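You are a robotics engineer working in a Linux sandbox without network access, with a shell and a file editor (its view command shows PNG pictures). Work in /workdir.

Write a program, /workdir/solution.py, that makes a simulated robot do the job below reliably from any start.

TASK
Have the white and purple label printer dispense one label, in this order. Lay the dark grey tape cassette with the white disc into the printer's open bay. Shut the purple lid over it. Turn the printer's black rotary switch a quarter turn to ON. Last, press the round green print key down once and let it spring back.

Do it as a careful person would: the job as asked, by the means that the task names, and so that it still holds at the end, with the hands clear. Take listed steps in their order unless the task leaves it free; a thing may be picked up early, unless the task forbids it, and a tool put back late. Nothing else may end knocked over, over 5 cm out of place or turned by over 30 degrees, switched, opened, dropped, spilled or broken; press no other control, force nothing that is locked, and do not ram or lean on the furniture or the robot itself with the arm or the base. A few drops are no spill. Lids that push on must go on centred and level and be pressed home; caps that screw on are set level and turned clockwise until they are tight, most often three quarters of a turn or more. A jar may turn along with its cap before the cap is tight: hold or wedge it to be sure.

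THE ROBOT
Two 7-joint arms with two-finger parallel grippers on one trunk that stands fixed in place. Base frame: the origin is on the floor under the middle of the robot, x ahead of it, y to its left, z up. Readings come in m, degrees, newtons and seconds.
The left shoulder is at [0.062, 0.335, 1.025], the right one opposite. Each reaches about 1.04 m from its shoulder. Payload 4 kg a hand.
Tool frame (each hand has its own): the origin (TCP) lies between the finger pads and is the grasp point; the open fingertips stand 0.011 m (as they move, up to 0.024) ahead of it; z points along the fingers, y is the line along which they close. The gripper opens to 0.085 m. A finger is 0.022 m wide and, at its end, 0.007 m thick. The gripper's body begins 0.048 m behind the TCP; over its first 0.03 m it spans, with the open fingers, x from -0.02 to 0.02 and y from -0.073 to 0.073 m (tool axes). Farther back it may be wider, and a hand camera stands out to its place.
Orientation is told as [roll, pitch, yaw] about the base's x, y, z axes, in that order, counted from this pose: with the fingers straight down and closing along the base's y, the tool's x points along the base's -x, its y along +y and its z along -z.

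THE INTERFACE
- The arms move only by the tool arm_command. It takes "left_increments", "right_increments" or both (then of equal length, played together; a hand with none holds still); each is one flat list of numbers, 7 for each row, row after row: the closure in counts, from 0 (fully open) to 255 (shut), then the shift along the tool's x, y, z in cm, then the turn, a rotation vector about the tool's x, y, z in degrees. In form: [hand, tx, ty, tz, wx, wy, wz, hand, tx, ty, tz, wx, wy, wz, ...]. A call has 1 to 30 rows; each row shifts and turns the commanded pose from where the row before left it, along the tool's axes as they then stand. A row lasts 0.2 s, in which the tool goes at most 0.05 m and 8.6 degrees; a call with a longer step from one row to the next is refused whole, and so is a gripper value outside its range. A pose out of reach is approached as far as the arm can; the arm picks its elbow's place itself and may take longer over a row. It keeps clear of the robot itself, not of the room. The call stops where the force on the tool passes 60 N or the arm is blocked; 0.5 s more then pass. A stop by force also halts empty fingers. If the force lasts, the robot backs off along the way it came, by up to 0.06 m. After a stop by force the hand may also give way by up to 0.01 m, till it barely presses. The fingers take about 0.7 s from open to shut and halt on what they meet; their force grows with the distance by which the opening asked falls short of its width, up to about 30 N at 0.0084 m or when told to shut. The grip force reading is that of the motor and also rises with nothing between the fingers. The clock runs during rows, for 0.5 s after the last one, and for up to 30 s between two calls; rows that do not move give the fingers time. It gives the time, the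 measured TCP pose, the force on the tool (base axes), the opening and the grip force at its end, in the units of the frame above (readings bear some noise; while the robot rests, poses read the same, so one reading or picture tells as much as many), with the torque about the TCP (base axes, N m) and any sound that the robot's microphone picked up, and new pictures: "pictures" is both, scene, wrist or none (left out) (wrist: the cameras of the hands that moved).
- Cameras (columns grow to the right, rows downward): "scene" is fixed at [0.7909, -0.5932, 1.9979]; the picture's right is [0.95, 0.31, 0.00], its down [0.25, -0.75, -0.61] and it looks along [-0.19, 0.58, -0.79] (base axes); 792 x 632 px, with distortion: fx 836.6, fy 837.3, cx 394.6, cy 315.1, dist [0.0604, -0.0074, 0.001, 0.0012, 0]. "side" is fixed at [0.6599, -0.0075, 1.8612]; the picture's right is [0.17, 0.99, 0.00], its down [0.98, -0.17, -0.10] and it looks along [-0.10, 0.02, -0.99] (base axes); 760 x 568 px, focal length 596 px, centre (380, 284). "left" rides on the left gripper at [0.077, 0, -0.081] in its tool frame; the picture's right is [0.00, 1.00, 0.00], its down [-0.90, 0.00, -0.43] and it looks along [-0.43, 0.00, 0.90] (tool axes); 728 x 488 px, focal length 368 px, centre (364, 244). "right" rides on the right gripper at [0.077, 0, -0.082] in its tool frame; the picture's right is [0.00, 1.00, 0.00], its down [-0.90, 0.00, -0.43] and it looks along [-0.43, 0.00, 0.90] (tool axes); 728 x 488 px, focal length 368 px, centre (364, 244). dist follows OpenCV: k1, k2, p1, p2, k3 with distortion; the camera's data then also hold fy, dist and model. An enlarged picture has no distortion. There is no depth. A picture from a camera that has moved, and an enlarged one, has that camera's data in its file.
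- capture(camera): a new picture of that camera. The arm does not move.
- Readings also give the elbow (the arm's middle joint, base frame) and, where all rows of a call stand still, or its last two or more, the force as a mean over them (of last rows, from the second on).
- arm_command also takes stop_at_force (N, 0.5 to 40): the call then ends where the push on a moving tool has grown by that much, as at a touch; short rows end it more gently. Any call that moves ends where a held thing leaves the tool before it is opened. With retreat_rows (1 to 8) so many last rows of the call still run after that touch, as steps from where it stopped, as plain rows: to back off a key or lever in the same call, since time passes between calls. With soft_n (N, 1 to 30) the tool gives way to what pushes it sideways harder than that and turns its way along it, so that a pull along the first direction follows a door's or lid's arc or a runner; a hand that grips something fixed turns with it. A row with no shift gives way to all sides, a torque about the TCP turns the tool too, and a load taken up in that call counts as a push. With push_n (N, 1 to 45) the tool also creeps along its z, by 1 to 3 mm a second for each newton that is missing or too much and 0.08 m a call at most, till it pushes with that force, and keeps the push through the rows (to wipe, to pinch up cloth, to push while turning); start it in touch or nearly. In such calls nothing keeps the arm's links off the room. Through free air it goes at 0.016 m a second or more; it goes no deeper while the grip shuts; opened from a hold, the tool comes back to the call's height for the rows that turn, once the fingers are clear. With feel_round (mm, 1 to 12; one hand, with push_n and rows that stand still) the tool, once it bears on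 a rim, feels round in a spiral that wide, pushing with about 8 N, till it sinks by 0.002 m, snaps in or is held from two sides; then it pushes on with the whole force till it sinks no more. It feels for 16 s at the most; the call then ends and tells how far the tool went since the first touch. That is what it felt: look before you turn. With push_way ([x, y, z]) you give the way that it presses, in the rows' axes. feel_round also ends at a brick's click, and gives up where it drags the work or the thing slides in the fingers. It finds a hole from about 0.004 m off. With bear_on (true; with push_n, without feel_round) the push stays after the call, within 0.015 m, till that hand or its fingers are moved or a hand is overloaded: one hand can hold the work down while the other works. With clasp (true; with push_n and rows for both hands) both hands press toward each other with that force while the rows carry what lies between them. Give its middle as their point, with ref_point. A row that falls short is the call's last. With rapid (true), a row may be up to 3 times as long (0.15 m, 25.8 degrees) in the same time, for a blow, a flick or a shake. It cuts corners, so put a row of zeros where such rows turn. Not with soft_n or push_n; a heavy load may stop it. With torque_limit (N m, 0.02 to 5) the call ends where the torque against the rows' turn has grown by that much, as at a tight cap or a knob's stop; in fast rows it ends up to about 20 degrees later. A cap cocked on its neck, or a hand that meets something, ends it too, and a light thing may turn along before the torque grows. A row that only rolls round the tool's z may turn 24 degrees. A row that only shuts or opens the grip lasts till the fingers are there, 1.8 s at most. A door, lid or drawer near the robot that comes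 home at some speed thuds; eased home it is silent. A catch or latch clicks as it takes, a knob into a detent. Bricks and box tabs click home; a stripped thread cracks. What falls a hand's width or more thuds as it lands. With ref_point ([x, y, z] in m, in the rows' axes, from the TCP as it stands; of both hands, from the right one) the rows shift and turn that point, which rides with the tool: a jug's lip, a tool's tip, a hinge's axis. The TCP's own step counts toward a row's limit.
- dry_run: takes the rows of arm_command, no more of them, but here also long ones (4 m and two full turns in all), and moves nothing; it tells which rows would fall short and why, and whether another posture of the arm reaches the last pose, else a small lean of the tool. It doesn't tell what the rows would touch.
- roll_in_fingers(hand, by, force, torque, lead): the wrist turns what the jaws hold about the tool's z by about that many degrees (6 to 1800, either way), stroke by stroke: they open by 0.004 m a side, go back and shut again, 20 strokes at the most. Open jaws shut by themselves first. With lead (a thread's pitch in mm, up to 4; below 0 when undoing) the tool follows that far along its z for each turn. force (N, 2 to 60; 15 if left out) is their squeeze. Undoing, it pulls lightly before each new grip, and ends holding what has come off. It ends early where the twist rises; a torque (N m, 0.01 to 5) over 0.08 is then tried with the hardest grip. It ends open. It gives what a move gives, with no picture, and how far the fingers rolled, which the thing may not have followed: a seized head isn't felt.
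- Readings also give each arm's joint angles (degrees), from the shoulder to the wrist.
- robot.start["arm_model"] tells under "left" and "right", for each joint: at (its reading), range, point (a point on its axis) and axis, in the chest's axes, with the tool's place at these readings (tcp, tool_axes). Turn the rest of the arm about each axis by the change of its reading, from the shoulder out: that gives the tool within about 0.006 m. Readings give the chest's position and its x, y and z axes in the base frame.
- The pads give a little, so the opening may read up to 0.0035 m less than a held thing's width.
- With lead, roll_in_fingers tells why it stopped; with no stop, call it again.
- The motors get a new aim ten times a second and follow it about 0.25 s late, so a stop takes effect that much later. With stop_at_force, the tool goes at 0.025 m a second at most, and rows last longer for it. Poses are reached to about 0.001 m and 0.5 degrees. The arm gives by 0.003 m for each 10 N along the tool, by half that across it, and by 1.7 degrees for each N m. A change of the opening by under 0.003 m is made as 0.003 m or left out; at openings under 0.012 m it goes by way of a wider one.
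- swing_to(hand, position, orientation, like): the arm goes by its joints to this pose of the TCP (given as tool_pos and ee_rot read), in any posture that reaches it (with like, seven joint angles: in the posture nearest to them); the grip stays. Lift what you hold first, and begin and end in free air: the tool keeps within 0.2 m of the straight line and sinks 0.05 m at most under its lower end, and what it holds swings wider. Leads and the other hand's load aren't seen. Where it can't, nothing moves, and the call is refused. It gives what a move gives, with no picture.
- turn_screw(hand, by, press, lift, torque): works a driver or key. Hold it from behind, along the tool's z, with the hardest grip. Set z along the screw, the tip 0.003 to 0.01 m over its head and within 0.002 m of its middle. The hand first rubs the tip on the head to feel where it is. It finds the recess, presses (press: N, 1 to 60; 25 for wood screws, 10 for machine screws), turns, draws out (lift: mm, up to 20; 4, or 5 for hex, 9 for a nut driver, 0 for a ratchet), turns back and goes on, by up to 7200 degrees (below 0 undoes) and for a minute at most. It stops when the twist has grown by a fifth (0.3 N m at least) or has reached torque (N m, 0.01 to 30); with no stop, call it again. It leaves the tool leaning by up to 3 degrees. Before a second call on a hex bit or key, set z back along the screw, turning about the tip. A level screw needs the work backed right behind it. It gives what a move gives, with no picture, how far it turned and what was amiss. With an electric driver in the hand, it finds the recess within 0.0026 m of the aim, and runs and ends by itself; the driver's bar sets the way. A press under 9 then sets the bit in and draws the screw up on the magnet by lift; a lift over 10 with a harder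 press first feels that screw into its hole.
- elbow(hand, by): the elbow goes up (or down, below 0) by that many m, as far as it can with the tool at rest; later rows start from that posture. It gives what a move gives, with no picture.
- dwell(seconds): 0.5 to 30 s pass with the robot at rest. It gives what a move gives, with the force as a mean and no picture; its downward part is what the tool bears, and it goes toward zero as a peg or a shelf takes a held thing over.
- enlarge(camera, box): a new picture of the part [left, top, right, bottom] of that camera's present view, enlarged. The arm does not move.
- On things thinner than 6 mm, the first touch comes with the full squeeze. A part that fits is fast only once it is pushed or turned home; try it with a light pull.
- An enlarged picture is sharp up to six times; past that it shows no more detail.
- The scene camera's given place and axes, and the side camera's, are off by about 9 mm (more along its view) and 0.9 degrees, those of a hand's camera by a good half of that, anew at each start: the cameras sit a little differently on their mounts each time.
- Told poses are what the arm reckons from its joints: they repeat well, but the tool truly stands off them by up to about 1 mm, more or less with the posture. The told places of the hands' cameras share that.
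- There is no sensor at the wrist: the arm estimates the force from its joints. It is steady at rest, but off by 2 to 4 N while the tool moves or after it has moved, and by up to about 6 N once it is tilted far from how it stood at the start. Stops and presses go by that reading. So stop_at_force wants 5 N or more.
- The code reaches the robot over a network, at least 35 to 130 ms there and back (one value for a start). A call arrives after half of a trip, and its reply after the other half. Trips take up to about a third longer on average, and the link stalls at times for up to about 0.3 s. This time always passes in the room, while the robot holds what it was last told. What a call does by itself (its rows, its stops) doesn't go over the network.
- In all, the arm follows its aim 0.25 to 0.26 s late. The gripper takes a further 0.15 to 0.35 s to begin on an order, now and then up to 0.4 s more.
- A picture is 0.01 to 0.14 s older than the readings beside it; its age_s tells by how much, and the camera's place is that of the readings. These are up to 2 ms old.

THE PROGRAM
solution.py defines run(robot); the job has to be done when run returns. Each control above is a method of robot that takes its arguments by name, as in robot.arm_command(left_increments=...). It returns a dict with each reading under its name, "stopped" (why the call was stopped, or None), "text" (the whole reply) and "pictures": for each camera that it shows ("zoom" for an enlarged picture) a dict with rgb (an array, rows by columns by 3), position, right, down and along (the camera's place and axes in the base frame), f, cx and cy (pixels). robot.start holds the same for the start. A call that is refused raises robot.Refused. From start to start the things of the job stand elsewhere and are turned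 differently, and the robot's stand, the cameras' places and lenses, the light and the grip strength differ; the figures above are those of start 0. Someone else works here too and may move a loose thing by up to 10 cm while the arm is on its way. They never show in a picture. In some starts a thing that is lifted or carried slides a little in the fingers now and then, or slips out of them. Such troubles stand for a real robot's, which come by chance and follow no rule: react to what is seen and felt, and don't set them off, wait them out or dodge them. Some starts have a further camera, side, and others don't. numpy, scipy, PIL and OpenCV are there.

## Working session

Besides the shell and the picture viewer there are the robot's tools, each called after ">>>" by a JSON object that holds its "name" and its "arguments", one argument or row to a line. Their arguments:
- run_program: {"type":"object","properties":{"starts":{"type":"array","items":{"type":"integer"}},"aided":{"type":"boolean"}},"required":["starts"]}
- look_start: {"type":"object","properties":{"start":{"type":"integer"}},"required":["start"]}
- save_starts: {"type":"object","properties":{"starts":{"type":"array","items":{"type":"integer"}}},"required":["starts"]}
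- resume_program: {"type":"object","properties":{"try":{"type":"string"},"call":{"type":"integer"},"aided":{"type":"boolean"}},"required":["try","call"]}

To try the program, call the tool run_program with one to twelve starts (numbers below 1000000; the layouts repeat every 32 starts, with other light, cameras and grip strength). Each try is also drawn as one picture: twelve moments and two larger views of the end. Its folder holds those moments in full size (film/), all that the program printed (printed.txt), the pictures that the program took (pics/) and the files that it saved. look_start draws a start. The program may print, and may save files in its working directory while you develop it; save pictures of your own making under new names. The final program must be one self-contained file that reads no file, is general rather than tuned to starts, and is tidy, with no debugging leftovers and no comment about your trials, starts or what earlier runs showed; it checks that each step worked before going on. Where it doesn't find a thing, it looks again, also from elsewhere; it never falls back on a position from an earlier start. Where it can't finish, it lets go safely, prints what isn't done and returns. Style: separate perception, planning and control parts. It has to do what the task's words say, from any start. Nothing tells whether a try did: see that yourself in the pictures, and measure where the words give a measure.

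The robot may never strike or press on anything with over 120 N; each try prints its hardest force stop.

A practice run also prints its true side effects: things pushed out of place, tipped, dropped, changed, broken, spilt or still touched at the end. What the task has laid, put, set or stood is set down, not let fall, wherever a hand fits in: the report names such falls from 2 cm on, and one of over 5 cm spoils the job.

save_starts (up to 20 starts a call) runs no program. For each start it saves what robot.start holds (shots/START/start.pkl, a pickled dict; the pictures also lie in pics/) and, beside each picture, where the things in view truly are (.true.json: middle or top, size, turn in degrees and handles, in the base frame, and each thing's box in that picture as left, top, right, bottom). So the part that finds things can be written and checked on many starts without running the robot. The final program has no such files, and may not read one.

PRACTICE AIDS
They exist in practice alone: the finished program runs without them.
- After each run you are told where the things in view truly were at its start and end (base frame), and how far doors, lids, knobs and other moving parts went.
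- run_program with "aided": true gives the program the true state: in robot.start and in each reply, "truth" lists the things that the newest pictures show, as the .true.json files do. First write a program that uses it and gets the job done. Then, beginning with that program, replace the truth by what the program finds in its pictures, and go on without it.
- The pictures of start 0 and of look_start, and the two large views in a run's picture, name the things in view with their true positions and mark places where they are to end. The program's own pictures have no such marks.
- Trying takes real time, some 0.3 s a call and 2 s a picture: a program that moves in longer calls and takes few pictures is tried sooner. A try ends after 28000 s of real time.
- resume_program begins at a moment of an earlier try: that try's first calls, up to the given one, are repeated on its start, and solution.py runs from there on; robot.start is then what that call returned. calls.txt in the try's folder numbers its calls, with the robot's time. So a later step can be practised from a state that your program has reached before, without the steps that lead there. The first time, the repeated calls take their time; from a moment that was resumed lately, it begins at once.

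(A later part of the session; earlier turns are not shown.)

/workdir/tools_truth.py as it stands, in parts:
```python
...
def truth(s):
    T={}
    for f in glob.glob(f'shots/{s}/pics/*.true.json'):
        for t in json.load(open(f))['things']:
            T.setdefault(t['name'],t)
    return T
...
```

```bash
cd /workdir; d=$(ls -d runs/* | tail -1); cat $d/printed.txt; cat > dev/ovh.py <<'E'
import pickle,numpy as np,cv2,sys
W=[]
for p,R,w,pic in pickle.load(open(sys.argv[1],'rb')):
    im=(255*(pic['rgb']/255.)**0.6).astype(np.uint8).copy()
    A=np.stack([pic['right'],pic['down'],pic['along']],1)
    def pr(X):
        Y=(p+np.array(X)@R.T-pic['position'])@A
        return (Y[:,:2]/Y[:,2:]*pic['f']+[pic['cx'],pic['cy']]).astype(np.int32)
    k=len(W)
    for a in np.arange(-0.1,0.101,0.02):
        cv2.polylines(im,[pr([[a*(k==0),a*k,0.02],[a*(k==0),a*k,-0.2]])],False,(255,0,0) if abs(a)<1e-6 else (0,255,0),1)
    for z in np.arange(-0.2,0.021,0.02):
        cv2.polylines(im,[pr([[-.1*(k==0),-.1*k,z],[.1*(k==0),.1*k,z]])],False,(255,0,0) if abs(z)<1e-6 else (0,255,0),1)
    W.append(im)
cv2.imwrite('v/a.png',np.hstack([cv2.resize(w,(792,632)) for w in W])[:,:,::-1])
E
python3 dev/ovh.py $d/hand.pkl
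```

```text
park t 2.3 p [0.2992, -0.3605, 1.2504] rot [0.0, 0.0, 0.0] F [-0.2, 0.3, -0.1] T [0.3, 0.22, -0.2] w 0.0851 gf 0.1 q [46.5, -11.3, 39.2, 76.0, 7.7, 112.6, 175.2] el [0.0111, -0.392, 1.4381] stop None []
side t 11.4 p [0.6785, 0.0001, 1.05] rot [80.2, 31.9, -107.8] F [1.7, -1.2, 3.2] T [0.14, 0.48, -0.26] w 0.0851 gf 0.1 q [81.1, 55.5, 68.5, 113.6, -3.3, -36.2, -106.3] el [0.1241, -0.0141, 1.2581] stop None []
top t 14.8 p [0.6798, 0.0008, 1.0494] rot [-68.0, 66.4, 97.4] F [0.6, -1.5, 3.9] T [0.2, 0.3, 0.03] w 0.0752 gf 0.0 q [85.4, 74.9, 91.4, 113.7, 22.1, -40.6, -70.6] el [0.1042, -0.076, 1.129] stop None []
k t 19.2 p [0.8235, -0.0195, 1.0288] rot [-0.5, 54.7, 159.5] F [1.3, -1.9, 1.5] T [0.13, 0.13, 0.12] w 0.0752 gf 0.0 q [25.4, 44.8, -2.3, 66.8, 26.6, 15.2, -28.2] el [0.3303, 0.208, 1.3231] stop None []
k t 20.7 p [0.8234, -0.0209, 1.0294] rot [-0.4, 55.0, 134.7] F [1.5, -3.0, 1.8] T [0.36, 0.26, 0.06] w 0.0752 gf 0.0 q [-2.9, 56.0, -48.7, 60.0, 27.2, 24.5, 14.9] el [0.4049, 0.3549, 1.2639] stop None []
elbow t 24.3 p [0.8231, -0.0199, 1.0295] rot [-0.2, 55.0, 134.8] F [1.7, -0.3, 1.5] T [0.16, 0.38, -0.38] w 0.0752 gf 0.0 q [12.6, 48.0, -8.0, 61.1, -42.3, 27.4, 60.2] el [0.366, 0.2669, 1.3071] stop None []
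[]
elbow t 25.2 p [0.8232, -0.0198, 1.0291] rot [-0.2, 55.0, 134.9] F [1.6, -0.6, 1.4] T [0.17, 0.37, -0.35] w 0.0752 gf 0.1 q [12.6, 48.0, -8.0, 61.1, -42.3, 27.4, 60.2] el [0.366, 0.2669, 1.3071] stop None []
[]
k t 26.8 p [0.823, -0.0208, 1.0287] rot [0.1, 54.7, 159.8] F [2.3, -1.1, 1.5] T [0.22, 0.41, -0.16] w 0.0752 gf 0.1 q [39.1, 46.0, 26.1, 67.7, -39.2, 16.9, 22.6] el [0.3, 0.1421, 1.3149] stop None []
k t 28.6 p [0.8228, -0.0202, 1.0293] rot [-0.1, 55.0, -170.2] F [1.3, -1.0, 1.9] T [0.0, 0.26, -0.05] w 0.0752 gf 0.0 q [59.2, 65.8, 73.6, 50.0, -35.4, 43.8, -32.0] el [0.266, 0.0029, 1.192] stop None []
elbow t 31.9 p [0.8232, -0.0198, 1.0294] rot [-0.2, 54.9, -170.3] F [1.0, -1.8, 2.5] T [0.08, 0.27, 0.09] w 0.0752 gf 0.1 q [45.6, 54.5, 22.7, 48.8, 29.9, 42.6, -64.2] el [0.3048, 0.088, 1.267] stop None []
[]
{'stopped': None, 'text': 'left hand would fall short: row 1 (row 1: joint 4 at its end (1 is at the shoulder); short by 0.059 m and 0.0 degrees; no clear posture reaches the last pose from here; it does with the tool turned by [-8.0, -23.0, -17.0] degrees about the base axes)', 'left hand would fall short': 'row 1 (row 1: joint 4 at its end (1 is at the shoulder); short by 0.059 m and 0.0 degrees; no clear posture reaches the last pose from here; it does with the tool turned by [-8.0, -23.0, -17.0] degrees about the base axes)', 'pictures': {}}
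{'stopped': None, 'text': 'left hand would fall short: row 2 (row 2: joint 7 at its end (1 is at the shoulder); short by 0.001 m and 43.0 degrees; another posture of the arm reaches the last pose)', 'left hand would fall short': 'row 2 (row 2: joint 7 at its end (1 is at the shoulder); short by 0.001 m and 43.0 degrees; another posture of the arm reaches the last pose)', 'pictures': {}}
```

View /workdir/v/a.png

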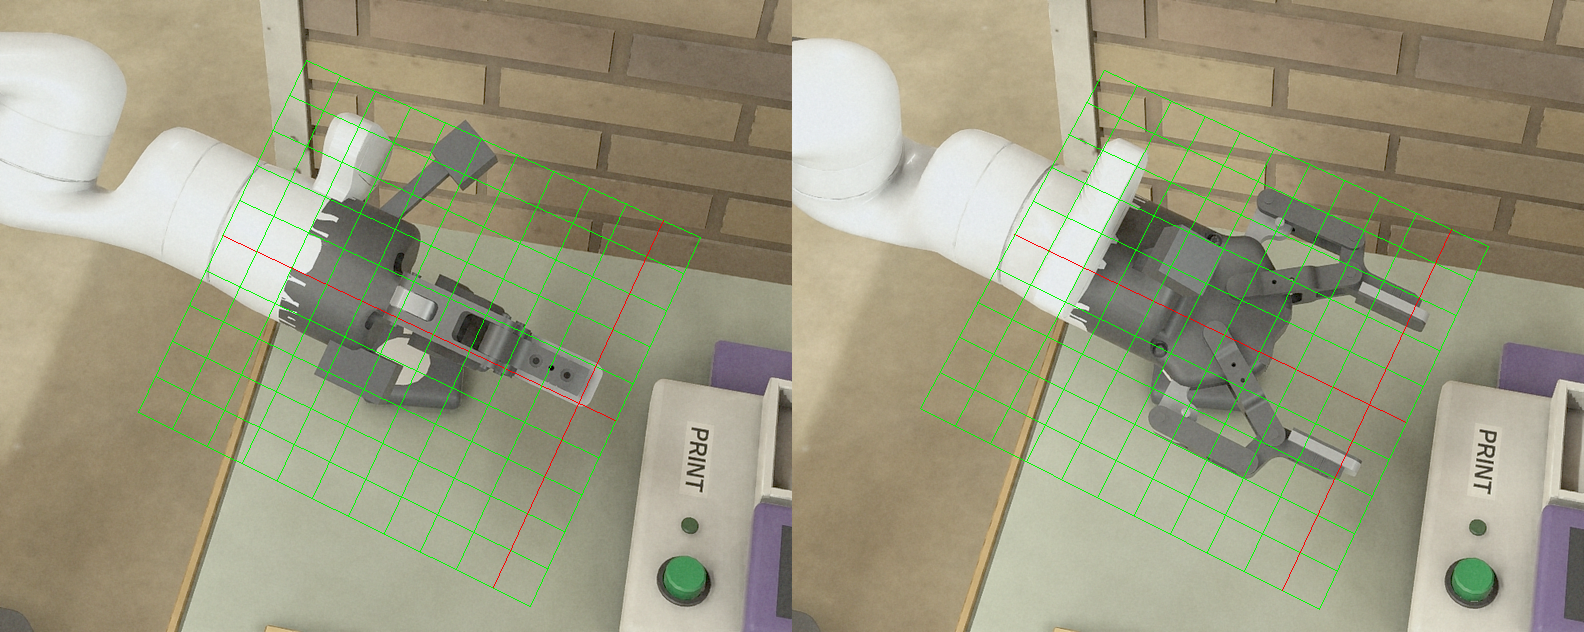

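```bash
cd /workdir && ls . dev runs && cat dev/lib.py dev/common.py && cat dev/e5.py
```

```text
.:
dev
pics
runs
shots
solution.py
start0
tools_truth.py
v

dev:
ba0.py
common.py
e1.py
e2.py
e3.py
e4.py
e5.py
e6.py
e7.py
e8.py
last.sh
lib.py
m1.npy
mont.py
ov.py
ovh.py

runs:
002_start1
003_start1
004_start1
005_start1
006_start1
007_start1
008_start1
009_start3
import numpy as np, pickle, json
from scipy.spatial.transform import Rotation as Rot
R0=np.diag([-1.,1.,-1.])
def R_of(rpy): return Rot.from_euler('xyz',rpy,degrees=True).as_matrix()@R0
def rpy_of(R): return Rot.from_matrix(R@R0).as_euler('xyz',degrees=True)
def lean(az,tilt,roll=0):
    R=np.diag([1.,-1.,-1.])
    return Rot.from_euler('z',az,degrees=True).as_matrix()@Rot.from_euler('y',-tilt,degrees=True).as_matrix()@R@Rot.from_euler('z',roll,degrees=True).as_matrix()
class Hand:
    def __init__(s,robot,side):
        s.r=robot;s.side=side;s.last=robot.start;s.grip=0;s.cp=s.p;s.cR=s.R
    @property
    def p(s): return np.array(s.last[s.side+'_tool_pos'])
    @property
    def R(s): return R_of(s.last[s.side+'_ee_rot'])
    def say(s,tag=''):
        d=s.last;k=s.side
        print(tag,'t',d['clock'],'p',d[k+'_tool_pos'],'rot',d[k+'_ee_rot'],'F',d[k+'_contact_force'],'T',d[k+'_torque'],'w',d[k+'_gripper_width'],'gf',d[k+'_gripper_force'],'q',d[k+'_joint angles'],'el',d[k+'_elbow'],'stop',d['stopped'],[ (x,d[x]) for x in d if 'sound' in x])
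    def rows(s,way,step=0.04,turn=7):
        p,R=s.cp,s.cR;out=[]
        for (p1,R1) in way:
            p1=np.array(p1,float)
            rv=Rot.from_matrix(R.T@R1).as_rotvec()
            n=max(1,int(np.ceil(max(np.linalg.norm(p1-p)/step,np.degrees(np.linalg.norm(rv))/turn))))
            dp=(p1-p)/n
            for i in range(n):
                out.append([s.grip,*(R.T@dp*100),*np.degrees(rv/n)])
                R=R@Rot.from_rotvec(rv/n).as_matrix()
            p=p1
        return out
    def cmd(s,rows,**k):
        for i in range(0,len(rows),30):
            s.last=s.r.arm_command(**{s.side+'_increments':[float(x) for r in rows[i:i+30] for x in r]},**k)
            if s.last['stopped']:
                s.cp=s.p;s.cR=s.R
                break
            for r in rows[i:i+30]:
                s.cp=s.cp+s.cR@np.array(r[1:4])/100; s.cR=s.cR@Rot.from_rotvec(r[4:],degrees=True).as_matrix()
        return s.last
    def go(s,p,R=None,step=0.04,turn=7,**k):
        return s.cmd(s.rows([(p,s.cR if R is None else R)],step,turn),**k)
    def sync(s): s.cp=s.p;s.cR=s.R
    def hold(s,g,n=1,**k):
        s.grip=g
        return s.cmd([[g,0,0,0,0,0,0]]*n,**k)
    def flip(s):
        sg=-1 if s.side=='left' else 1
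        s.cmd([[s.grip,0,0,0,0,0,sg*22.5]]*8)
def tr(d,name):
    for t in d['truth']:
        if t['name']==name: return t
SH={'left':np.array([0.06,0.33,1.025]),'right':np.array([0.06,-0.33,1.025])}
def reach(p,R,side='left'): return np.linalg.norm(np.array(p)-0.3095*R[:,2]-SH[side])
def tip(w): return np.interp(w,[0,0.013,0.04,0.0625,0.0853],[0.0241,0.0246,0.0228,0.0183,0.0111])
def corner(R,w): return R[:,2]*tip(w)-R[:,0]*0.011
def zoom_on(robot,cam,X,half):
    p=robot.start['pictures'][cam]
    X=np.array(X)-p['position']
    u=p['cx']+p['f']*X@p['right']/(X@p['along']); v=p['cy']+p['f']*X@p['down']/(X@p['along'])
    h=half*p['f']/(X@p['along']);H,W=p['rgb'].shape[:2]
    return robot.enlarge(camera=cam,box=[int(max(0,u-h*1.25)),int(max(0,v-h)),int(min(W,u+h*1.25)),int(min(v+h,H))])
class Ex:
    def __init__(s,robot,bay):
        s.robot=robot;s.L=Hand(robot,'left');s.log=[];s.bay=np.array(bay)
        s.sc=robot.capture(camera='scene')['pictures']['scene']
    def shot(s,tag):
        L=s.L;L.say(tag)
        d=s.robot.capture(camera='left'); s.log.append((tag,L.last[L.side+'_tool_pos'],L.last[L.side+'_ee_rot'],d['pictures']['left'],d['truth']))
        pickle.dump(s.log,open('log.pkl','wb'))
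        s.show(d)
        return d
    def show(s,d):
        print('     ','; '.join(f"{t['name'].split()[-1]} "+(str(t['now']) if 'now' in t else f"{t.get('centre')} {t.get('tilt')} {t.get('yaw')}") for t in d['truth'] if t['name'].split()[-1] in('cassette','lid','switch','key','printer','label') and 'ceil' not in t['name']))
    def state(s,off=(0,-0.03,0.02),half=0.1):
        p=s.sc;X=s.bay+off-p['position']
        u=p['cx']+p['f']*X@p['right']/(X@p['along']); v=p['cy']+p['f']*X@p['down']/(X@p['along'])
        h=half*p['f']/(X@p['along']);H,W=p['rgb'].shape[:2]
        s.show(s.robot.enlarge(camera='scene',box=[int(max(0,u-h*1.25)),int(max(0,v-h)),int(min(W,u+h*1.25)),int(min(v+h,H))]))
def extra(d):
    return [l for l in d['text'].split('\n') if not l.startswith(('left','right','chest','clock'))]
def run(robot):
    E=Ex(robot,[0.83,0.06,0.94]);L=E.L;bay=E.bay;L.grip=255
    H=bay+[0.041,0,0.002]
    def arc(a,r): return H+r*np.array([-np.cos(np.radians(a)),0,np.sin(np.radians(a))])
    t=49;R=lean(0,t)
    def lidpose(a,r,R):
        if a>90-t: return arc(a,r)-R[:,2]*(0.024-0.012)+R[:,0]*0.011
        return arc(a,r-0.012)+0.002*np.array([np.sin(np.radians(a)),0,np.cos(np.radians(a))])-corner(R,0)
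    L.go(lidpose(80,0.125,R),R); L.sync(); L.go(lidpose(110,0.105,R),R); L.sync()
    L.go(lidpose(112,0.091,R),R,step=0.005)
    L.cmd(L.rows([(lidpose(a,0.088,R),R) for a in range(105,29,-5)]));L.say('30');E.state()
    L.cmd(L.rows([(lidpose(a,0.088,R),R) for a in range(28,7,-2)]));L.say('8');print(extra(L.last));E.state()
    for a in (6,4,2,0,-2,-4,-8,-12,-16):
        L.go(lidpose(a,0.088,R) if a>0 else lidpose(0,0.088,R)+[0,0,a*0.0013],R);L.say(f'{a} corner {L.p+corner(L.R,0)-bay}');print(extra(L.last))
        if a in(4,0,-4,-16):E.state()
    L.go(lidpose(0,0.088,R)+[0,0,0.05],R);L.hold(0,1);E.shot('shut');E.state()
    L.sync();L.hold(255,1)
    K=bay+[0,-0.085,0]
    R=lean(-25,48)
    for name,off in (('top',[0,0,0]),('block',[-0.032,0,0]),('plate',[-0.02,0,0]),('skirt',np.array([-1,1,0])*0.0065),('base',[-0.075,0.1,0])):
        if name=='skirt':continue
        q=K+off-corner(R,0)
        L.go(q+[0,0,0.045],R);L.sync();L.go(q+[0,0,0.04],R);L.sync()
        L.go(q+[0,0,-0.03],R,step=0.004,stop_at_force=5);print(name,(L.p+corner(L.R,0)-K).round(4),L.last['stopped'])
        L.go(q+[0,0,0.045],R)
    L.hold(0,1);E.state()
```

```bash
cd /workdir && cat tools_truth.py && ls shots/1 shots/1/pics && cat shots/1/pics/*scene*.true.json | head -150; cat dev/mont.py dev/last.sh
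```

```text
import json,glob,pickle,sys
def truth(s):
    T={}
    for f in glob.glob(f'shots/{s}/pics/*.true.json'):
        for t in json.load(open(f))['things']:
            T.setdefault(t['name'],t)
    return T
if __name__=='__main__':
  import os
  for s in sorted(map(int,os.listdir('shots'))):
    T=truth(s); d=pickle.load(open(f'shots/{s}/start.pkl','rb'))
    print('==',s,list(d['pictures']),d['left_tool_pos'],d['right_tool_pos'],d['chest position'], d['pictures']['scene']['position'])
    for n,t in T.items():
        print('   ',n,{k:v for k,v in t.items() if k not in('name','box','moves')})
shots/1:
pics
start.pkl

shots/1/pics:
000_left.json
000_left.png
000_left.true.json
000_right.json
000_right.png
000_right.true.json
000_scene.json
000_scene.png
000_scene.true.json
000_side.json
000_side.png
000_side.true.json
{"time_s": 0.0, "things": [{"name": "tape cassette", "centre": [0.565, -0.046, 0.888], "size": [0.062, 0.062, 0.016], "yaw": -120.0, "tilt": 0, "foot_top_z": [0.88, 0.896], "box": [362, 469, 432, 533]}, {"name": "label printer cassette bay", "top": [0.83, 0.06, 0.92], "size": [0.068, 0.068], "yaw": -90.0}, {"name": "label printer lid", "centre": [0.887, 0.06, 0.984], "handles": [[0.902, 0.06, 1.025]], "moves": "turns", "axis": [0.0, 1.0, 0.0], "pivot": [0.871, 0.02, 0.942], "now": 110.0, "shut_open": [0.0, 110.0], "box": [597, 234, 678, 340]}, {"name": "label printer switch", "centre": [0.83, -0.025, 0.953], "handles": [[0.83, -0.025, 0.96]], "moves": "turns", "axis": [0.0, 0.0, -1.0], "pivot": [0.83, -0.025, 0.94], "now": 0.0, "shut_open": [0.0, 90.0], "box": [615, 353, 639, 387]}, {"name": "label printer print key", "centre": [0.755, -0.03, 0.921], "handles": [[0.755, -0.03, 0.927]], "moves": "slides", "axis": [0.0, 0.0, -1.0], "now": -0.0, "shut_open":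 [0.0, 0.005], "box": [552, 403, 575, 425]}, {"name": "ceiling light switch", "centre": [0.48, 0.467, 1.2], "handles": [[0.48, 0.463, 1.199]], "moves": "turns", "axis": [1.0, 0.0, 0.0], "pivot": [0.48, 0.469, 1.2], "now": 7.0, "shut_open": [-7.0, 7.0], "box": [136, -6, 194, 37]}, {"name": "painted finger plate", "centre": [0.57, -0.12, 0.884], "size": [0.08, 0.06, 0.008], "yaw": 0.0, "tilt": 0, "foot_top_z": [0.88, 0.888], "box": [381, 523, 485, 608]}, {"name": "spliced lead", "centre": [0.57, -0.2, 0.885], "size": [0.14, 0.016, 0.01], "yaw": 5.0, "tilt": 0, "foot_top_z": [0.88, 0.89], "box": [468, 598, 543, 636]}, {"name": "hot-air stand nozzle", "centre": [0.702, -0.38, 1.153], "handles": [[0.69, -0.38, 1.17]], "moves": "slides", "axis": [0.0, 0.0, -1.0], "now": 0.0, "shut_open": [0.0, 0.1], "box": [791, 624, 801, 640]}]}import sys
from PIL import Image, ImageDraw
out=sys.argv[1]; cols=int(sys.argv[2]); w=int(sys.argv[3]); fs=sys.argv[4:]
ims=[Image.open(f).convert('RGB') for f in fs]
h=max(int(w*i.size[1]/i.size[0]) for i in ims)
W=Image.new('RGB',(w*cols,h*((len(ims)+cols-1)//cols)))
for k,(i,f) in enumerate(zip(ims,fs)):
    i=i.resize((w,int(w*i.size[1]/i.size[0])),Image.LANCZOS); ImageDraw.Draw(i).text((3,3),'/'.join(f.split('/')[-3:]),fill='yellow')
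    W.paste(i,((k%cols)*w,(k//cols)*h))
W.save(out)
d=$(ls -d /workdir/runs/* | tail -1); echo $d; sed -e 's/ el \[[^]]*\]//' -e 's/the commanded pose now.*got//' $d/printed.txt; ls $d/pics | grep png | tr '\n' ' '
```

```bash
cd /workdir && cat dev/e2.py dev/e3.py dev/e4.py dev/e6.py dev/e7.py | head -230; python3 - <<'E'
from tools_truth import truth
import pickle
for s in range(20):
    T=truth(s); d=pickle.load(open(f'shots/{s}/start.pkl','rb'))
    c=T['tape cassette'];b=T['label printer cassette bay']
    print(s,c['centre'],c['yaw'],b['top'],b['yaw'],[ (n,t.get('centre'),t.get('size'),t.get('yaw')) for n,t in T.items() if 'label printer' not in n and n not in('tape cassette','ceiling light switch','hot-air stand nozzle')])
E
```

```text
def run(robot):
    L=Hand(robot,'left'); L.flip()
    for tilt in (0,45):
      L.go([0.60,0.12,0.98],lean(0,tilt))
      for g in (0,70,215,255):
        L.go([0.60,0.12,0.915],lean(0,tilt))
        L.hold(g,3); L.say(f'tilt {tilt} g {g} free')
        L.go([0.60,0.12,0.88],step=0.002,stop_at_force=6); L.say('  touch')
        L.hold(g,3); L.say('  rest')
        if g in (70,255):
            for k in range(3):
                L.cmd([[g,*(L.R.T@[0,0,-0.1]),0,0,0]]+[[g,0,0,0,0,0,0]]*3); L.say('  deeper')
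            robot.capture(camera='left')
        L.go([0.60,0.12,0.915],lean(0,tilt))
    for g in range(0,256,32):
        L.hold(g,1); print(g,L.last['left_gripper_width'],L.last['left_gripper_force'])
    p=robot.start['pictures']['scene']
    X=L.p+[-0.05,0,0.06]-p['position']
    u=p['cx']+p['f']*X@p['right']/(X@p['along']); v=p['cy']+p['f']*X@p['down']/(X@p['along'])
    h=0.14*p['f']/(X@p['along'])
    robot.enlarge(camera='scene',box=[int(u-h),int(v-h),int(u+h),int(min(v+h,p['rgb'].shape[0]))])
    print(robot.dry_run(left_increments=[0,0,0,40,0,0,0])['text'])
def run(robot):
    bay=np.array(tr(robot.start,'label printer cassette bay')['top'])+[0,0,0.02]
    c=tr(robot.start,'tape cassette')
    L=Hand(robot,'left'); L.flip()
    log=[]
    def shot(tag):
        L.say(tag)
        d=robot.capture(camera='left'); log.append((tag,L.last[L.side+'_tool_pos'],L.last[L.side+'_ee_rot'],d['pictures']['left'],d['truth']))
        pickle.dump(log,open('log.pkl','wb'))
        return d
    def state():
        d=zoom_on(robot,'scene',bay+[0,-0.03,0.02],0.1)
        for t in d['truth']:
            if 'label' in t['name'] or 'cass' in t['name']: print('   ',t['name'],t.get('now'),t.get('centre'),t.get('tilt'),t.get('yaw'))
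    az=(c['yaw']+25+45)%90-45-25
    cas=np.array(c['centre'])
    tilt=next(t for t in range(25,65) if max(reach(bay+[0,0,0.05],lean(0,t)),reach(cas+[0,0,0.05],lean(az,t)))<0.705)
    print('az',az,'tilt',tilt)
    R=lean(az,tilt); g=cas+[0,0,0.008-0.007]-corner(R,0.062)
    L.go(g+[0,0,0.15],R); shot('high')
    L.go(g+[0,0,0.04],R); d=shot('pre'); print(tr(d,'tape cassette'))
    L.go(g,R,step=0.015); L.go(g,R); shot('at')
    L.hold(255,1); L.say('closed')
    L.go(g+[0,0,0.03],R,step=0.015); d=shot('held'); print(tr(d,'tape cassette'))
    L.go(g+[0,0,0.09],R)
    R=lean(0,tilt); b=bay-corner(R,0.062)
    L.go(b+[0,0,0.04],R); L.go(b+[0,0,0.02],R);  L.go(b+[0,0,0.015],R); shot('over'); state()
    L.go(b+[0,0,-0.003],R,step=0.003,stop_at_force=6); shot('down'); state()
    L.go(L.p+[0,0,0.001],R)
    L.hold(45,1); L.say('open'); 
    L.go(b+[-0.02,0,0.05],R); L.hold(0,1); shot('placed'); state()
    # lid
    H=bay+[0.041,0,0.002]
    def arc(a,r): return H+r*np.array([-np.cos(np.radians(a)),0,np.sin(np.radians(a))])
    L.hold(255,1)
    def lidpose(a,r,R): return arc(a,r)-R[:,2]*(0.024-0.012)+R[:,0]*0.011
    t=next(t for t in range(25,70) if reach(lidpose(110,0.11,lean(0,t)),lean(0,t))<0.712)
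    R=lean(0,t); print('lid tilt',t)
    L.go(lidpose(80,0.125,R),R); L.go(lidpose(110,0.105,R),R); shot('lid0'); state()
    L.go(lidpose(112,0.091,R),R,step=0.003,stop_at_force=6); L.say('lid1'); state()
    for a in (105,100,90,80,70):
        L.go(lidpose(a,0.088,R),R,step=0.005); L.say(f'lid {a}'); print(L.last['text'][-200:]); state()
def run(robot):
    E=Ex(robot,[0.83,0.06,0.94]);L=E.L;bay=E.bay
    R=lean(0,32);L.hold(255,1)
    b=bay-corner(R,0)
    L.go(b+[0,0,0.015],R);L.go(b+[0,0,0.015],R)
    L.go(b+[0,0,-0.004],R,step=0.003,stop_at_force=6);L.say('touch');print(extra(L.last));E.state()
    for k in range(12):
        L.cmd([[255,*(L.R.T@[0,0,-0.25]),0,0,0]]+[[255,0,0,0,0,0,0]]*2); L.say(f'deeper {L.p[2]-b[2]:.4f}');print(extra(L.last))
        if k%4==3:E.state()
        if L.last['left_contact_force'][2]>35: break
    L.go(b+[-0.02,0,0.06],R);E.shot('pressed');E.state()
def run(robot):
    E=Ex(robot,[0.831,0.059,0.94]);L=E.L;bay=E.bay;L.grip=120
    K=bay+[0,-0.085,0];t=55
    def kp(az,h=0.011):
        R=lean(az,t);f=np.array([np.cos(np.radians(az)),np.sin(np.radians(az)),0])
        return K+0.005*f+[0,0,h]-corner(R,0.012),R
    L.go(*kp(-10,0.06));L.go(*kp(15,0.06));L.sync();L.go(*kp(15,0.045));L.sync();E.shot('above')
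    L.go(*kp(15),step=0.01,stop_at_force=8);L.sync();L.go(*kp(15));E.shot('at')
    L.hold(255,1);E.shot('gripped');print(extra(L.last));E.state((0,-0.085,0.02),0.06)
    for az in range(10,-51,-5):
        L.go(*kp(az));L.say(f'az {az}');E.show(L.last);print(extra(L.last))
        if az in(-10,-30,-45):E.shot('');E.state((0,-0.085,0.02),0.06)
        if tr(L.last,'label printer switch')['now']>89:break
    L.hold(120,1);L.say('open');L.go(*kp(az,0.06));E.shot('end');E.state()
def run(robot):
    E=Ex(robot,[0.832,0.059,0.94]);L=E.L;bay=E.bay;L.grip=120
    k=np.array(tr(robot.start,'label printer print key')['handles'][0])
    R=lean(-25,35)
    q=k-corner(R,0)
    L.go(q+[0,0,0.09],R);L.hold(255,1);L.sync();L.go(q+[0,0,0.02],R);L.sync();E.shot('above')
    L.go(q+[0,0,0.002],R,step=0.01);L.sync()
    for i in range(16):
        L.go(L.cp+[0,0,-0.0015]);L.say(f'{i} {(L.p+corner(L.R,0)-k).round(4)}');E.show(L.last);print(extra(L.last))
        if tr(L.last,'label printer print key')['now']>0.0048 and L.last['left_contact_force'][2]>10:break
    E.state()
    L.go(q+[0,0,0.03],R);L.say('up');print(extra(L.last));E.state()
    L.go(q+[-0.02,0.1,0.12],R);L.hold(0,1);print(extra(L.last));E.shot('end');print(extra(robot.dwell(seconds=3)));E.shot('end2');E.state()
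    print(robot.capture(camera='side')['truth'])
0 [0.502, 0.197, 0.888] -89.0 [0.83, 0.11, 0.92] -90.0 [('spliced lead', [0.57, -0.15, 0.885], [0.14, 0.016, 0.01], 5.0), ('painted finger plate', [0.57, -0.07, 0.884], [0.08, 0.06, 0.008], 0.0)]
1 [0.565, -0.046, 0.888] -120.0 [0.83, 0.06, 0.92] -90.0 [('painted finger plate', [0.57, -0.12, 0.884], [0.08, 0.06, 0.008], 0.0), ('spliced lead', [0.57, -0.2, 0.885], [0.14, 0.016, 0.01], 5.0)]
2 [0.717, 0.112, 0.888] -14.0 [0.88, 0.06, 0.92] -90.0 [('painted finger plate', [0.62, -0.12, 0.884], [0.08, 0.06, 0.008], 0.0), ('spliced lead', [0.62, -0.2, 0.885], [0.14, 0.016, 0.01], 5.0)]
3 [0.576, 0.101, 0.888] -174.0 [0.83, 0.06, 0.92] -90.0 [('painted finger plate', [0.57, -0.12, 0.884], [0.08, 0.06, 0.008], 0.0), ('spliced lead', [0.57, -0.2, 0.885], [0.14, 0.016, 0.01], 5.0)]
4 [0.649, 0.02, 0.888] 155.0 [0.83, 0.06, 0.92] -90.0 [('painted finger plate', [0.57, -0.12, 0.884], [0.08, 0.06, 0.008], 0.0), ('spliced lead', [0.57, -0.2, 0.885], [0.14, 0.016, 0.01], 5.0)]
5 [0.811, -0.074, 0.888] -52.0 [0.88, 0.11, 0.92] -90.0 [('spliced lead', [0.62, -0.15, 0.885], [0.14, 0.016, 0.01], 5.0), ('painted finger plate', [0.62, -0.07, 0.884], [0.08, 0.06, 0.008], 0.0)]
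6 [0.51, 0.056, 0.888] 24.0 [0.83, 0.06, 0.92] -90.0 [('painted finger plate', [0.57, -0.12, 0.884], [0.08, 0.06, 0.008], 0.0), ('spliced lead', [0.57, -0.2, 0.885], [0.14, 0.016, 0.01], 5.0)]
7 [0.568, -0.074, 0.888] 39.0 [0.83, 0.01, 0.92] -90.0 [('painted finger plate', [0.57, -0.17, 0.884], [0.08, 0.06, 0.008], 0.0), ('spliced lead', [0.57, -0.25, 0.885], [0.14, 0.016, 0.01], 5.0)]
8 [0.643, 0.113, 0.888] -100.0 [0.83, 0.06, 0.92] -90.0 [('painted finger plate', [0.57, -0.12, 0.884], [0.08, 0.06, 0.008], 0.0), ('spliced lead', [0.57, -0.2, 0.885], [0.14, 0.016, 0.01], 5.0)]
9 [0.512, 0.091, 0.888] -119.0 [0.83, 0.01, 0.92] -90.0 [('painted finger plate', [0.57, -0.17, 0.884], [0.08, 0.06, 0.008], 0.0), ('spliced lead', [0.57, -0.25, 0.885], [0.14, 0.016, 0.01], 5.0)]
10 [0.543, 0.102, 0.888] 13.0 [0.83, 0.06, 0.92] -90.0 [('painted finger plate', [0.57, -0.12, 0.884], [0.08, 0.06, 0.008], 0.0), ('spliced lead', [0.57, -0.2, 0.885], [0.14, 0.016, 0.01], 5.0)]
11 [0.623, -0.044, 0.888] -23.0 [0.88, 0.06, 0.92] -90.0 [('painted finger plate', [0.62, -0.12, 0.884], [0.08, 0.06, 0.008], 0.0), ('spliced lead', [0.62, -0.2, 0.885], [0.14, 0.016, 0.01], 5.0)]
12 [0.667, 0.134, 0.888] 92.0 [0.83, 0.06, 0.92] -90.0 [('painted finger plate', [0.57, -0.12, 0.884], [0.08, 0.06, 0.008], 0.0), ('spliced lead', [0.57, -0.2, 0.885], [0.14, 0.016, 0.01], 5.0)]
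13 [0.615, 0.088, 0.888] 163.0 [0.83, 0.06, 0.92] -90.0 [('painted finger plate', [0.57, -0.12, 0.884], [0.08, 0.06, 0.008], 0.0), ('spliced lead', [0.57, -0.2, 0.885], [0.14, 0.016, 0.01], 5.0)]
14 [0.545, 0.104, 0.888] 102.0 [0.83, 0.11, 0.92] -90.0 [('spliced lead', [0.57, -0.15, 0.885], [0.14, 0.016, 0.01], 5.0), ('painted finger plate', [0.57, -0.07, 0.884], [0.08, 0.06, 0.008], 0.0)]
15 [0.78, -0.066, 0.888] -76.0 [0.83, 0.11, 0.92] -90.0 [('twelve volt bulb', [0.6, -0.5, 0.906], [0.03, 0.03, 0.053], -90.0), ('six volt bulb', [0.6, -0.55, 0.903], [0.024, 0.024, 0.047], -90.0), ('yellow duster', [0.57, -0.751, 0.883], None, None)]
16 [0.539, 0.013, 0.888] 0.0 [0.83, 0.01, 0.92] -90.0 [('painted finger plate', [0.57, -0.17, 0.884], [0.08, 0.06, 0.008], 0.0), ('spliced lead', [0.57, -0.25, 0.885], [0.14, 0.016, 0.01], 5.0)]
17 [0.543, 0.066, 0.888] 126.0 [0.83, 0.06, 0.92] -90.0 [('spliced lead', [0.57, -0.2, 0.885], [0.14, 0.016, 0.01], 5.0), ('painted finger plate', [0.57, -0.12, 0.884], [0.08, 0.06, 0.008], 0.0)]
18 [0.669, 0.061, 0.888] -169.0 [0.83, 0.11, 0.92] -90.0 [('spliced lead', [0.57, -0.15, 0.885], [0.14, 0.016, 0.01], 5.0), ('painted finger plate', [0.57, -0.07, 0.884], [0.08, 0.06, 0.008], 0.0)]
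19 [0.551, 0.017, 0.888] 155.0 [0.83, 0.11, 0.92] -90.0 [('spliced lead', [0.57, -0.15, 0.885], [0.14, 0.016, 0.01], 5.0), ('painted finger plate', [0.57, -0.07, 0.884], [0.08, 0.06, 0.008], 0.0)]
```

View /workdir/start0/pics/000_scene.png

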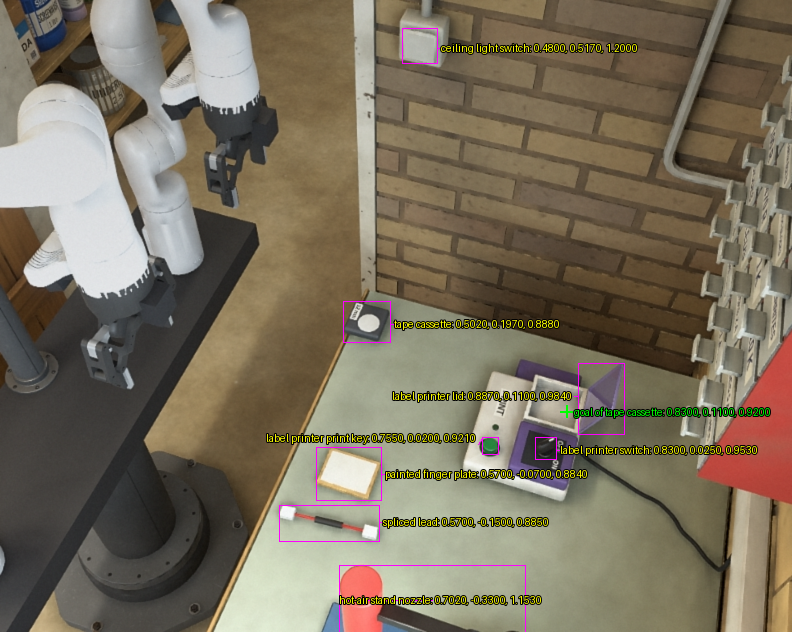

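```bash
cd /workdir && ls runs/*/pics | head -120; ls v
```

```text
runs/002_start1/pics:
000_left.json
000_left.png
000_right.json
000_right.png
000_scene.json
000_scene.png
000_side.json
000_side.png
004_left.json
004_left.png
006_left.json
006_left.png
007_zoom.json
007_zoom.png
008_scene.json
008_scene.png
009_side.json
009_side.png
011_left.json
011_left.png
013_left.json
013_left.png
016_left.json
016_left.png
018_left.json
018_left.png
019_zoom.json
019_zoom.png
020_scene.json
020_scene.png
022_zoom.json
022_zoom.png
023_zoom.json
023_zoom.png

runs/003_start1/pics:
000_left.json
000_left.png
000_right.json
000_right.png
000_scene.json
000_scene.png
000_side.json
000_side.png
019_left.json
019_left.png
036_left.json
036_left.png
055_left.json
055_left.png
072_left.json
072_left.png
083_zoom.json
083_zoom.png

runs/004_start1/pics:
000_left.json
000_left.png
000_right.json
000_right.png
000_scene.json
000_scene.png
000_side.json
000_side.png
004_left.json
004_left.png
006_left.json
006_left.png
009_left.json
009_left.png
013_left.json
013_left.png
019_left.json
019_left.png
020_zoom.json
020_zoom.png
022_left.json
022_left.png
023_zoom.json
023_zoom.png
029_left.json
029_left.png
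030_zoom.json
030_zoom.png
035_left.json
035_left.png
036_zoom.json
036_zoom.png
038_zoom.json
038_zoom.png
040_zoom.json
040_zoom.png
043_zoom.json
043_zoom.png
045_zoom.json
045_zoom.png
047_zoom.json
047_zoom.png
049_zoom.json
049_zoom.png

runs/005_start1/pics:
030_scene.json
030_scene.png
035_zoom.json
035_zoom.png
041_zoom.json
041_zoom.png
047_zoom.json
047_zoom.png
053_zoom.json
053_zoom.png
055_left.json
055_left.png
056_zoom.json
056_zoom.png

runs/006_start1/pics:
057_scene.json
a.png
sc0.png
sc12.png
sc16.png
sc4.png
sc8.png
```

```bash
cd /workdir && python3 dev/mont.py v/m1.png 2 728 runs/002_start1/pics/004_left.png runs/002_start1/pics/006_left.png runs/002_start1/pics/011_left.png runs/002_start1/pics/013_left.png runs/002_start1/pics/016_left.png runs/002_start1/pics/018_left.png; cat dev/e1.py; cat dev/ba0.py
```

```text
def run(robot):
    print(type(robot.start['truth']), str(robot.start['truth'])[:300])
    bay=np.array(tr(robot.start,'label printer cassette bay')['top'])
    cas=np.array(tr(robot.start,'tape cassette')['centre'])
    L=Hand(robot,'left'); L.flip(); L.say('flip'); print(L.last['text']); print(list(L.last))
    log=[]
    def shot(tag,zoom=()):
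        L.say(tag)
        d=robot.capture(camera='left'); log.append((tag,L.last[L.side+'_tool_pos'],L.last[L.side+'_ee_rot'],d['pictures']['left']))
        for z in zoom:
            d=robot.enlarge(camera='left',box=z); log.append((tag+'z',L.last[L.side+'_tool_pos'],L.last[L.side+'_ee_rot'],d['pictures']['zoom']))
            print({k:(v.shape if k=='rgb' else v) for k,v in d['pictures']['zoom'].items()})
    L.go([0.55,0.1,1.15],lean(0,35)); shot('a')
    L.go(bay+[-0.12,-0.04,0.15],lean(0,45)); shot('b',[[182,60,546,304]])
    print(list(robot.capture(camera='scene')))
    robot.capture(camera='side')
    L.go(bay+[-0.06,-0.04,0.08],lean(0,45)); shot('c')
    L.go(bay+[-0.08,0.03,0.08],lean(-35,60)); shot('d')
    L.go(bay+[-0.09,-0.1,0.08],lean(25,65)); shot('e')
    L.go(bay+[-0.05,-0.085,0.065],lean(-15,55)); shot('f',[[244,160,484,320]])
    d=robot.capture(camera='scene')
    L.go([0.55,0.1,1.15],lean(0,35))
    for cam in ('scene','side'):
        p=robot.start['pictures'][cam]
        X=bay+[-0.01,-0.03,0.01]-p['position']
        u=p['cx']+p['f']*X@p['right']/(X@p['along']); v=p['cy']+p['f']*X@p['down']/(X@p['along'])
        h=0.14*p['f']/(X@p['along'])
        robot.enlarge(camera=cam,box=[int(u-h),int(v-h),int(u+h),int(min(v+h,p['rgb'].shape[0]))])
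    pickle.dump(log,open('log.pkl','wb'))
import pickle,numpy as np,cv2
from scipy.spatial.transform import Rotation as Rot
from scipy.optimize import least_squares
log=pickle.load(open('runs/002_start1/log.pkl','rb'))
P={t:p for t,_,_,p in log}
O=np.array([0.83,0.06,0.94])
def cam(p,m):
    R=np.stack([p['right'],p['down'],p['along']],1)
    return p['position']+R@m[:3], R@Rot.from_rotvec(m[3:]).as_matrix()
def proj(p,m,X):
    c,R=cam(p,m); Y=(np.atleast_2d(X)-c)@R
    return Y[:,:2]/Y[:,2:]*p['f']+[p['cx'],p['cy']]
obs={ 'key':{'b':(433,299),'c':(465,393),'d':(519,266),'e':(358,378)},
 'lamp':{'b':(384,300),'c':(391,391),'d':(473,302),'e':(301,355)},
 'rimFL':{'b':(263,151),'c':(218,173),'d':(228,224),'e':(269,157)},
 'rimFR':{'b':(365,151),'c':(361,172),'d':(342,171),'e':(365,186)},
 'rimNR':{'b':(364,245),'c':(360,316),'d':(417,252),'e':(307,273)},
 'rimNL':{'b':(253,245),'d':(292,328),'e':(195,226)},
 'plFR':{'b':(457,164),'c':(493,191),'e':(462,231),'fz':(391,156)},
 'plNR':{'b':(463,229),'c':(507,290),'d':(494,184),'e':(437,301),'fz':(487,446)},
 'plNL':{'b':(388,229),'c':(396,290),'d':(427,222),'e':(343,266)},
 'plFL':{'b':(387,164),'c':(393,191),'e':(380,204),'fz':(74,225)},
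 'lidL':{'b':(233,24),'d':(138,57),'e':(268,13)},
 'lidR':{'b':(364,23),'d':(298,11),'e':(390,33)},
 'lidBL':{'b':(262,147),'c':(217,166),'d':(224,218),'e':(268,151)},
 'lidBR':{'b':(365,147),'c':(360,167),'d':(337,169),'e':(368,180)},
 'mark':{'b':(422,169),'c':(448,205),'e':(406,205),'fz':(210,216)},
}
names=list(obs)
def res(x):
    m=x[:6];X=x[6:].reshape(-1,3);r=[]
    for n,Xi in zip(names,X):
        for v,uv in obs[n].items(): r+=list(proj(P[v],m,Xi+O)[0]-uv)
    r+=list(m[:3]/0.005)+list(m[3:]/0.01)
    r+=list((X[0]-[-0.075,-0.09,-0.013])/0.0005)
    r+=list((X[2:6].mean(0))/0.0005)
    return np.array(r)
s=least_squares(res,np.zeros(6+3*len(names)),x_scale=0.01)
print(s.x[:3]*1000,np.degrees(s.x[3:6]),np.sqrt(np.mean(s.fun**2)))
for n,X in zip(names,s.x[6:].reshape(-1,3)): print(n,(X*1000).round(1))
np.save('dev/m1.npy',s.x[:6])
```

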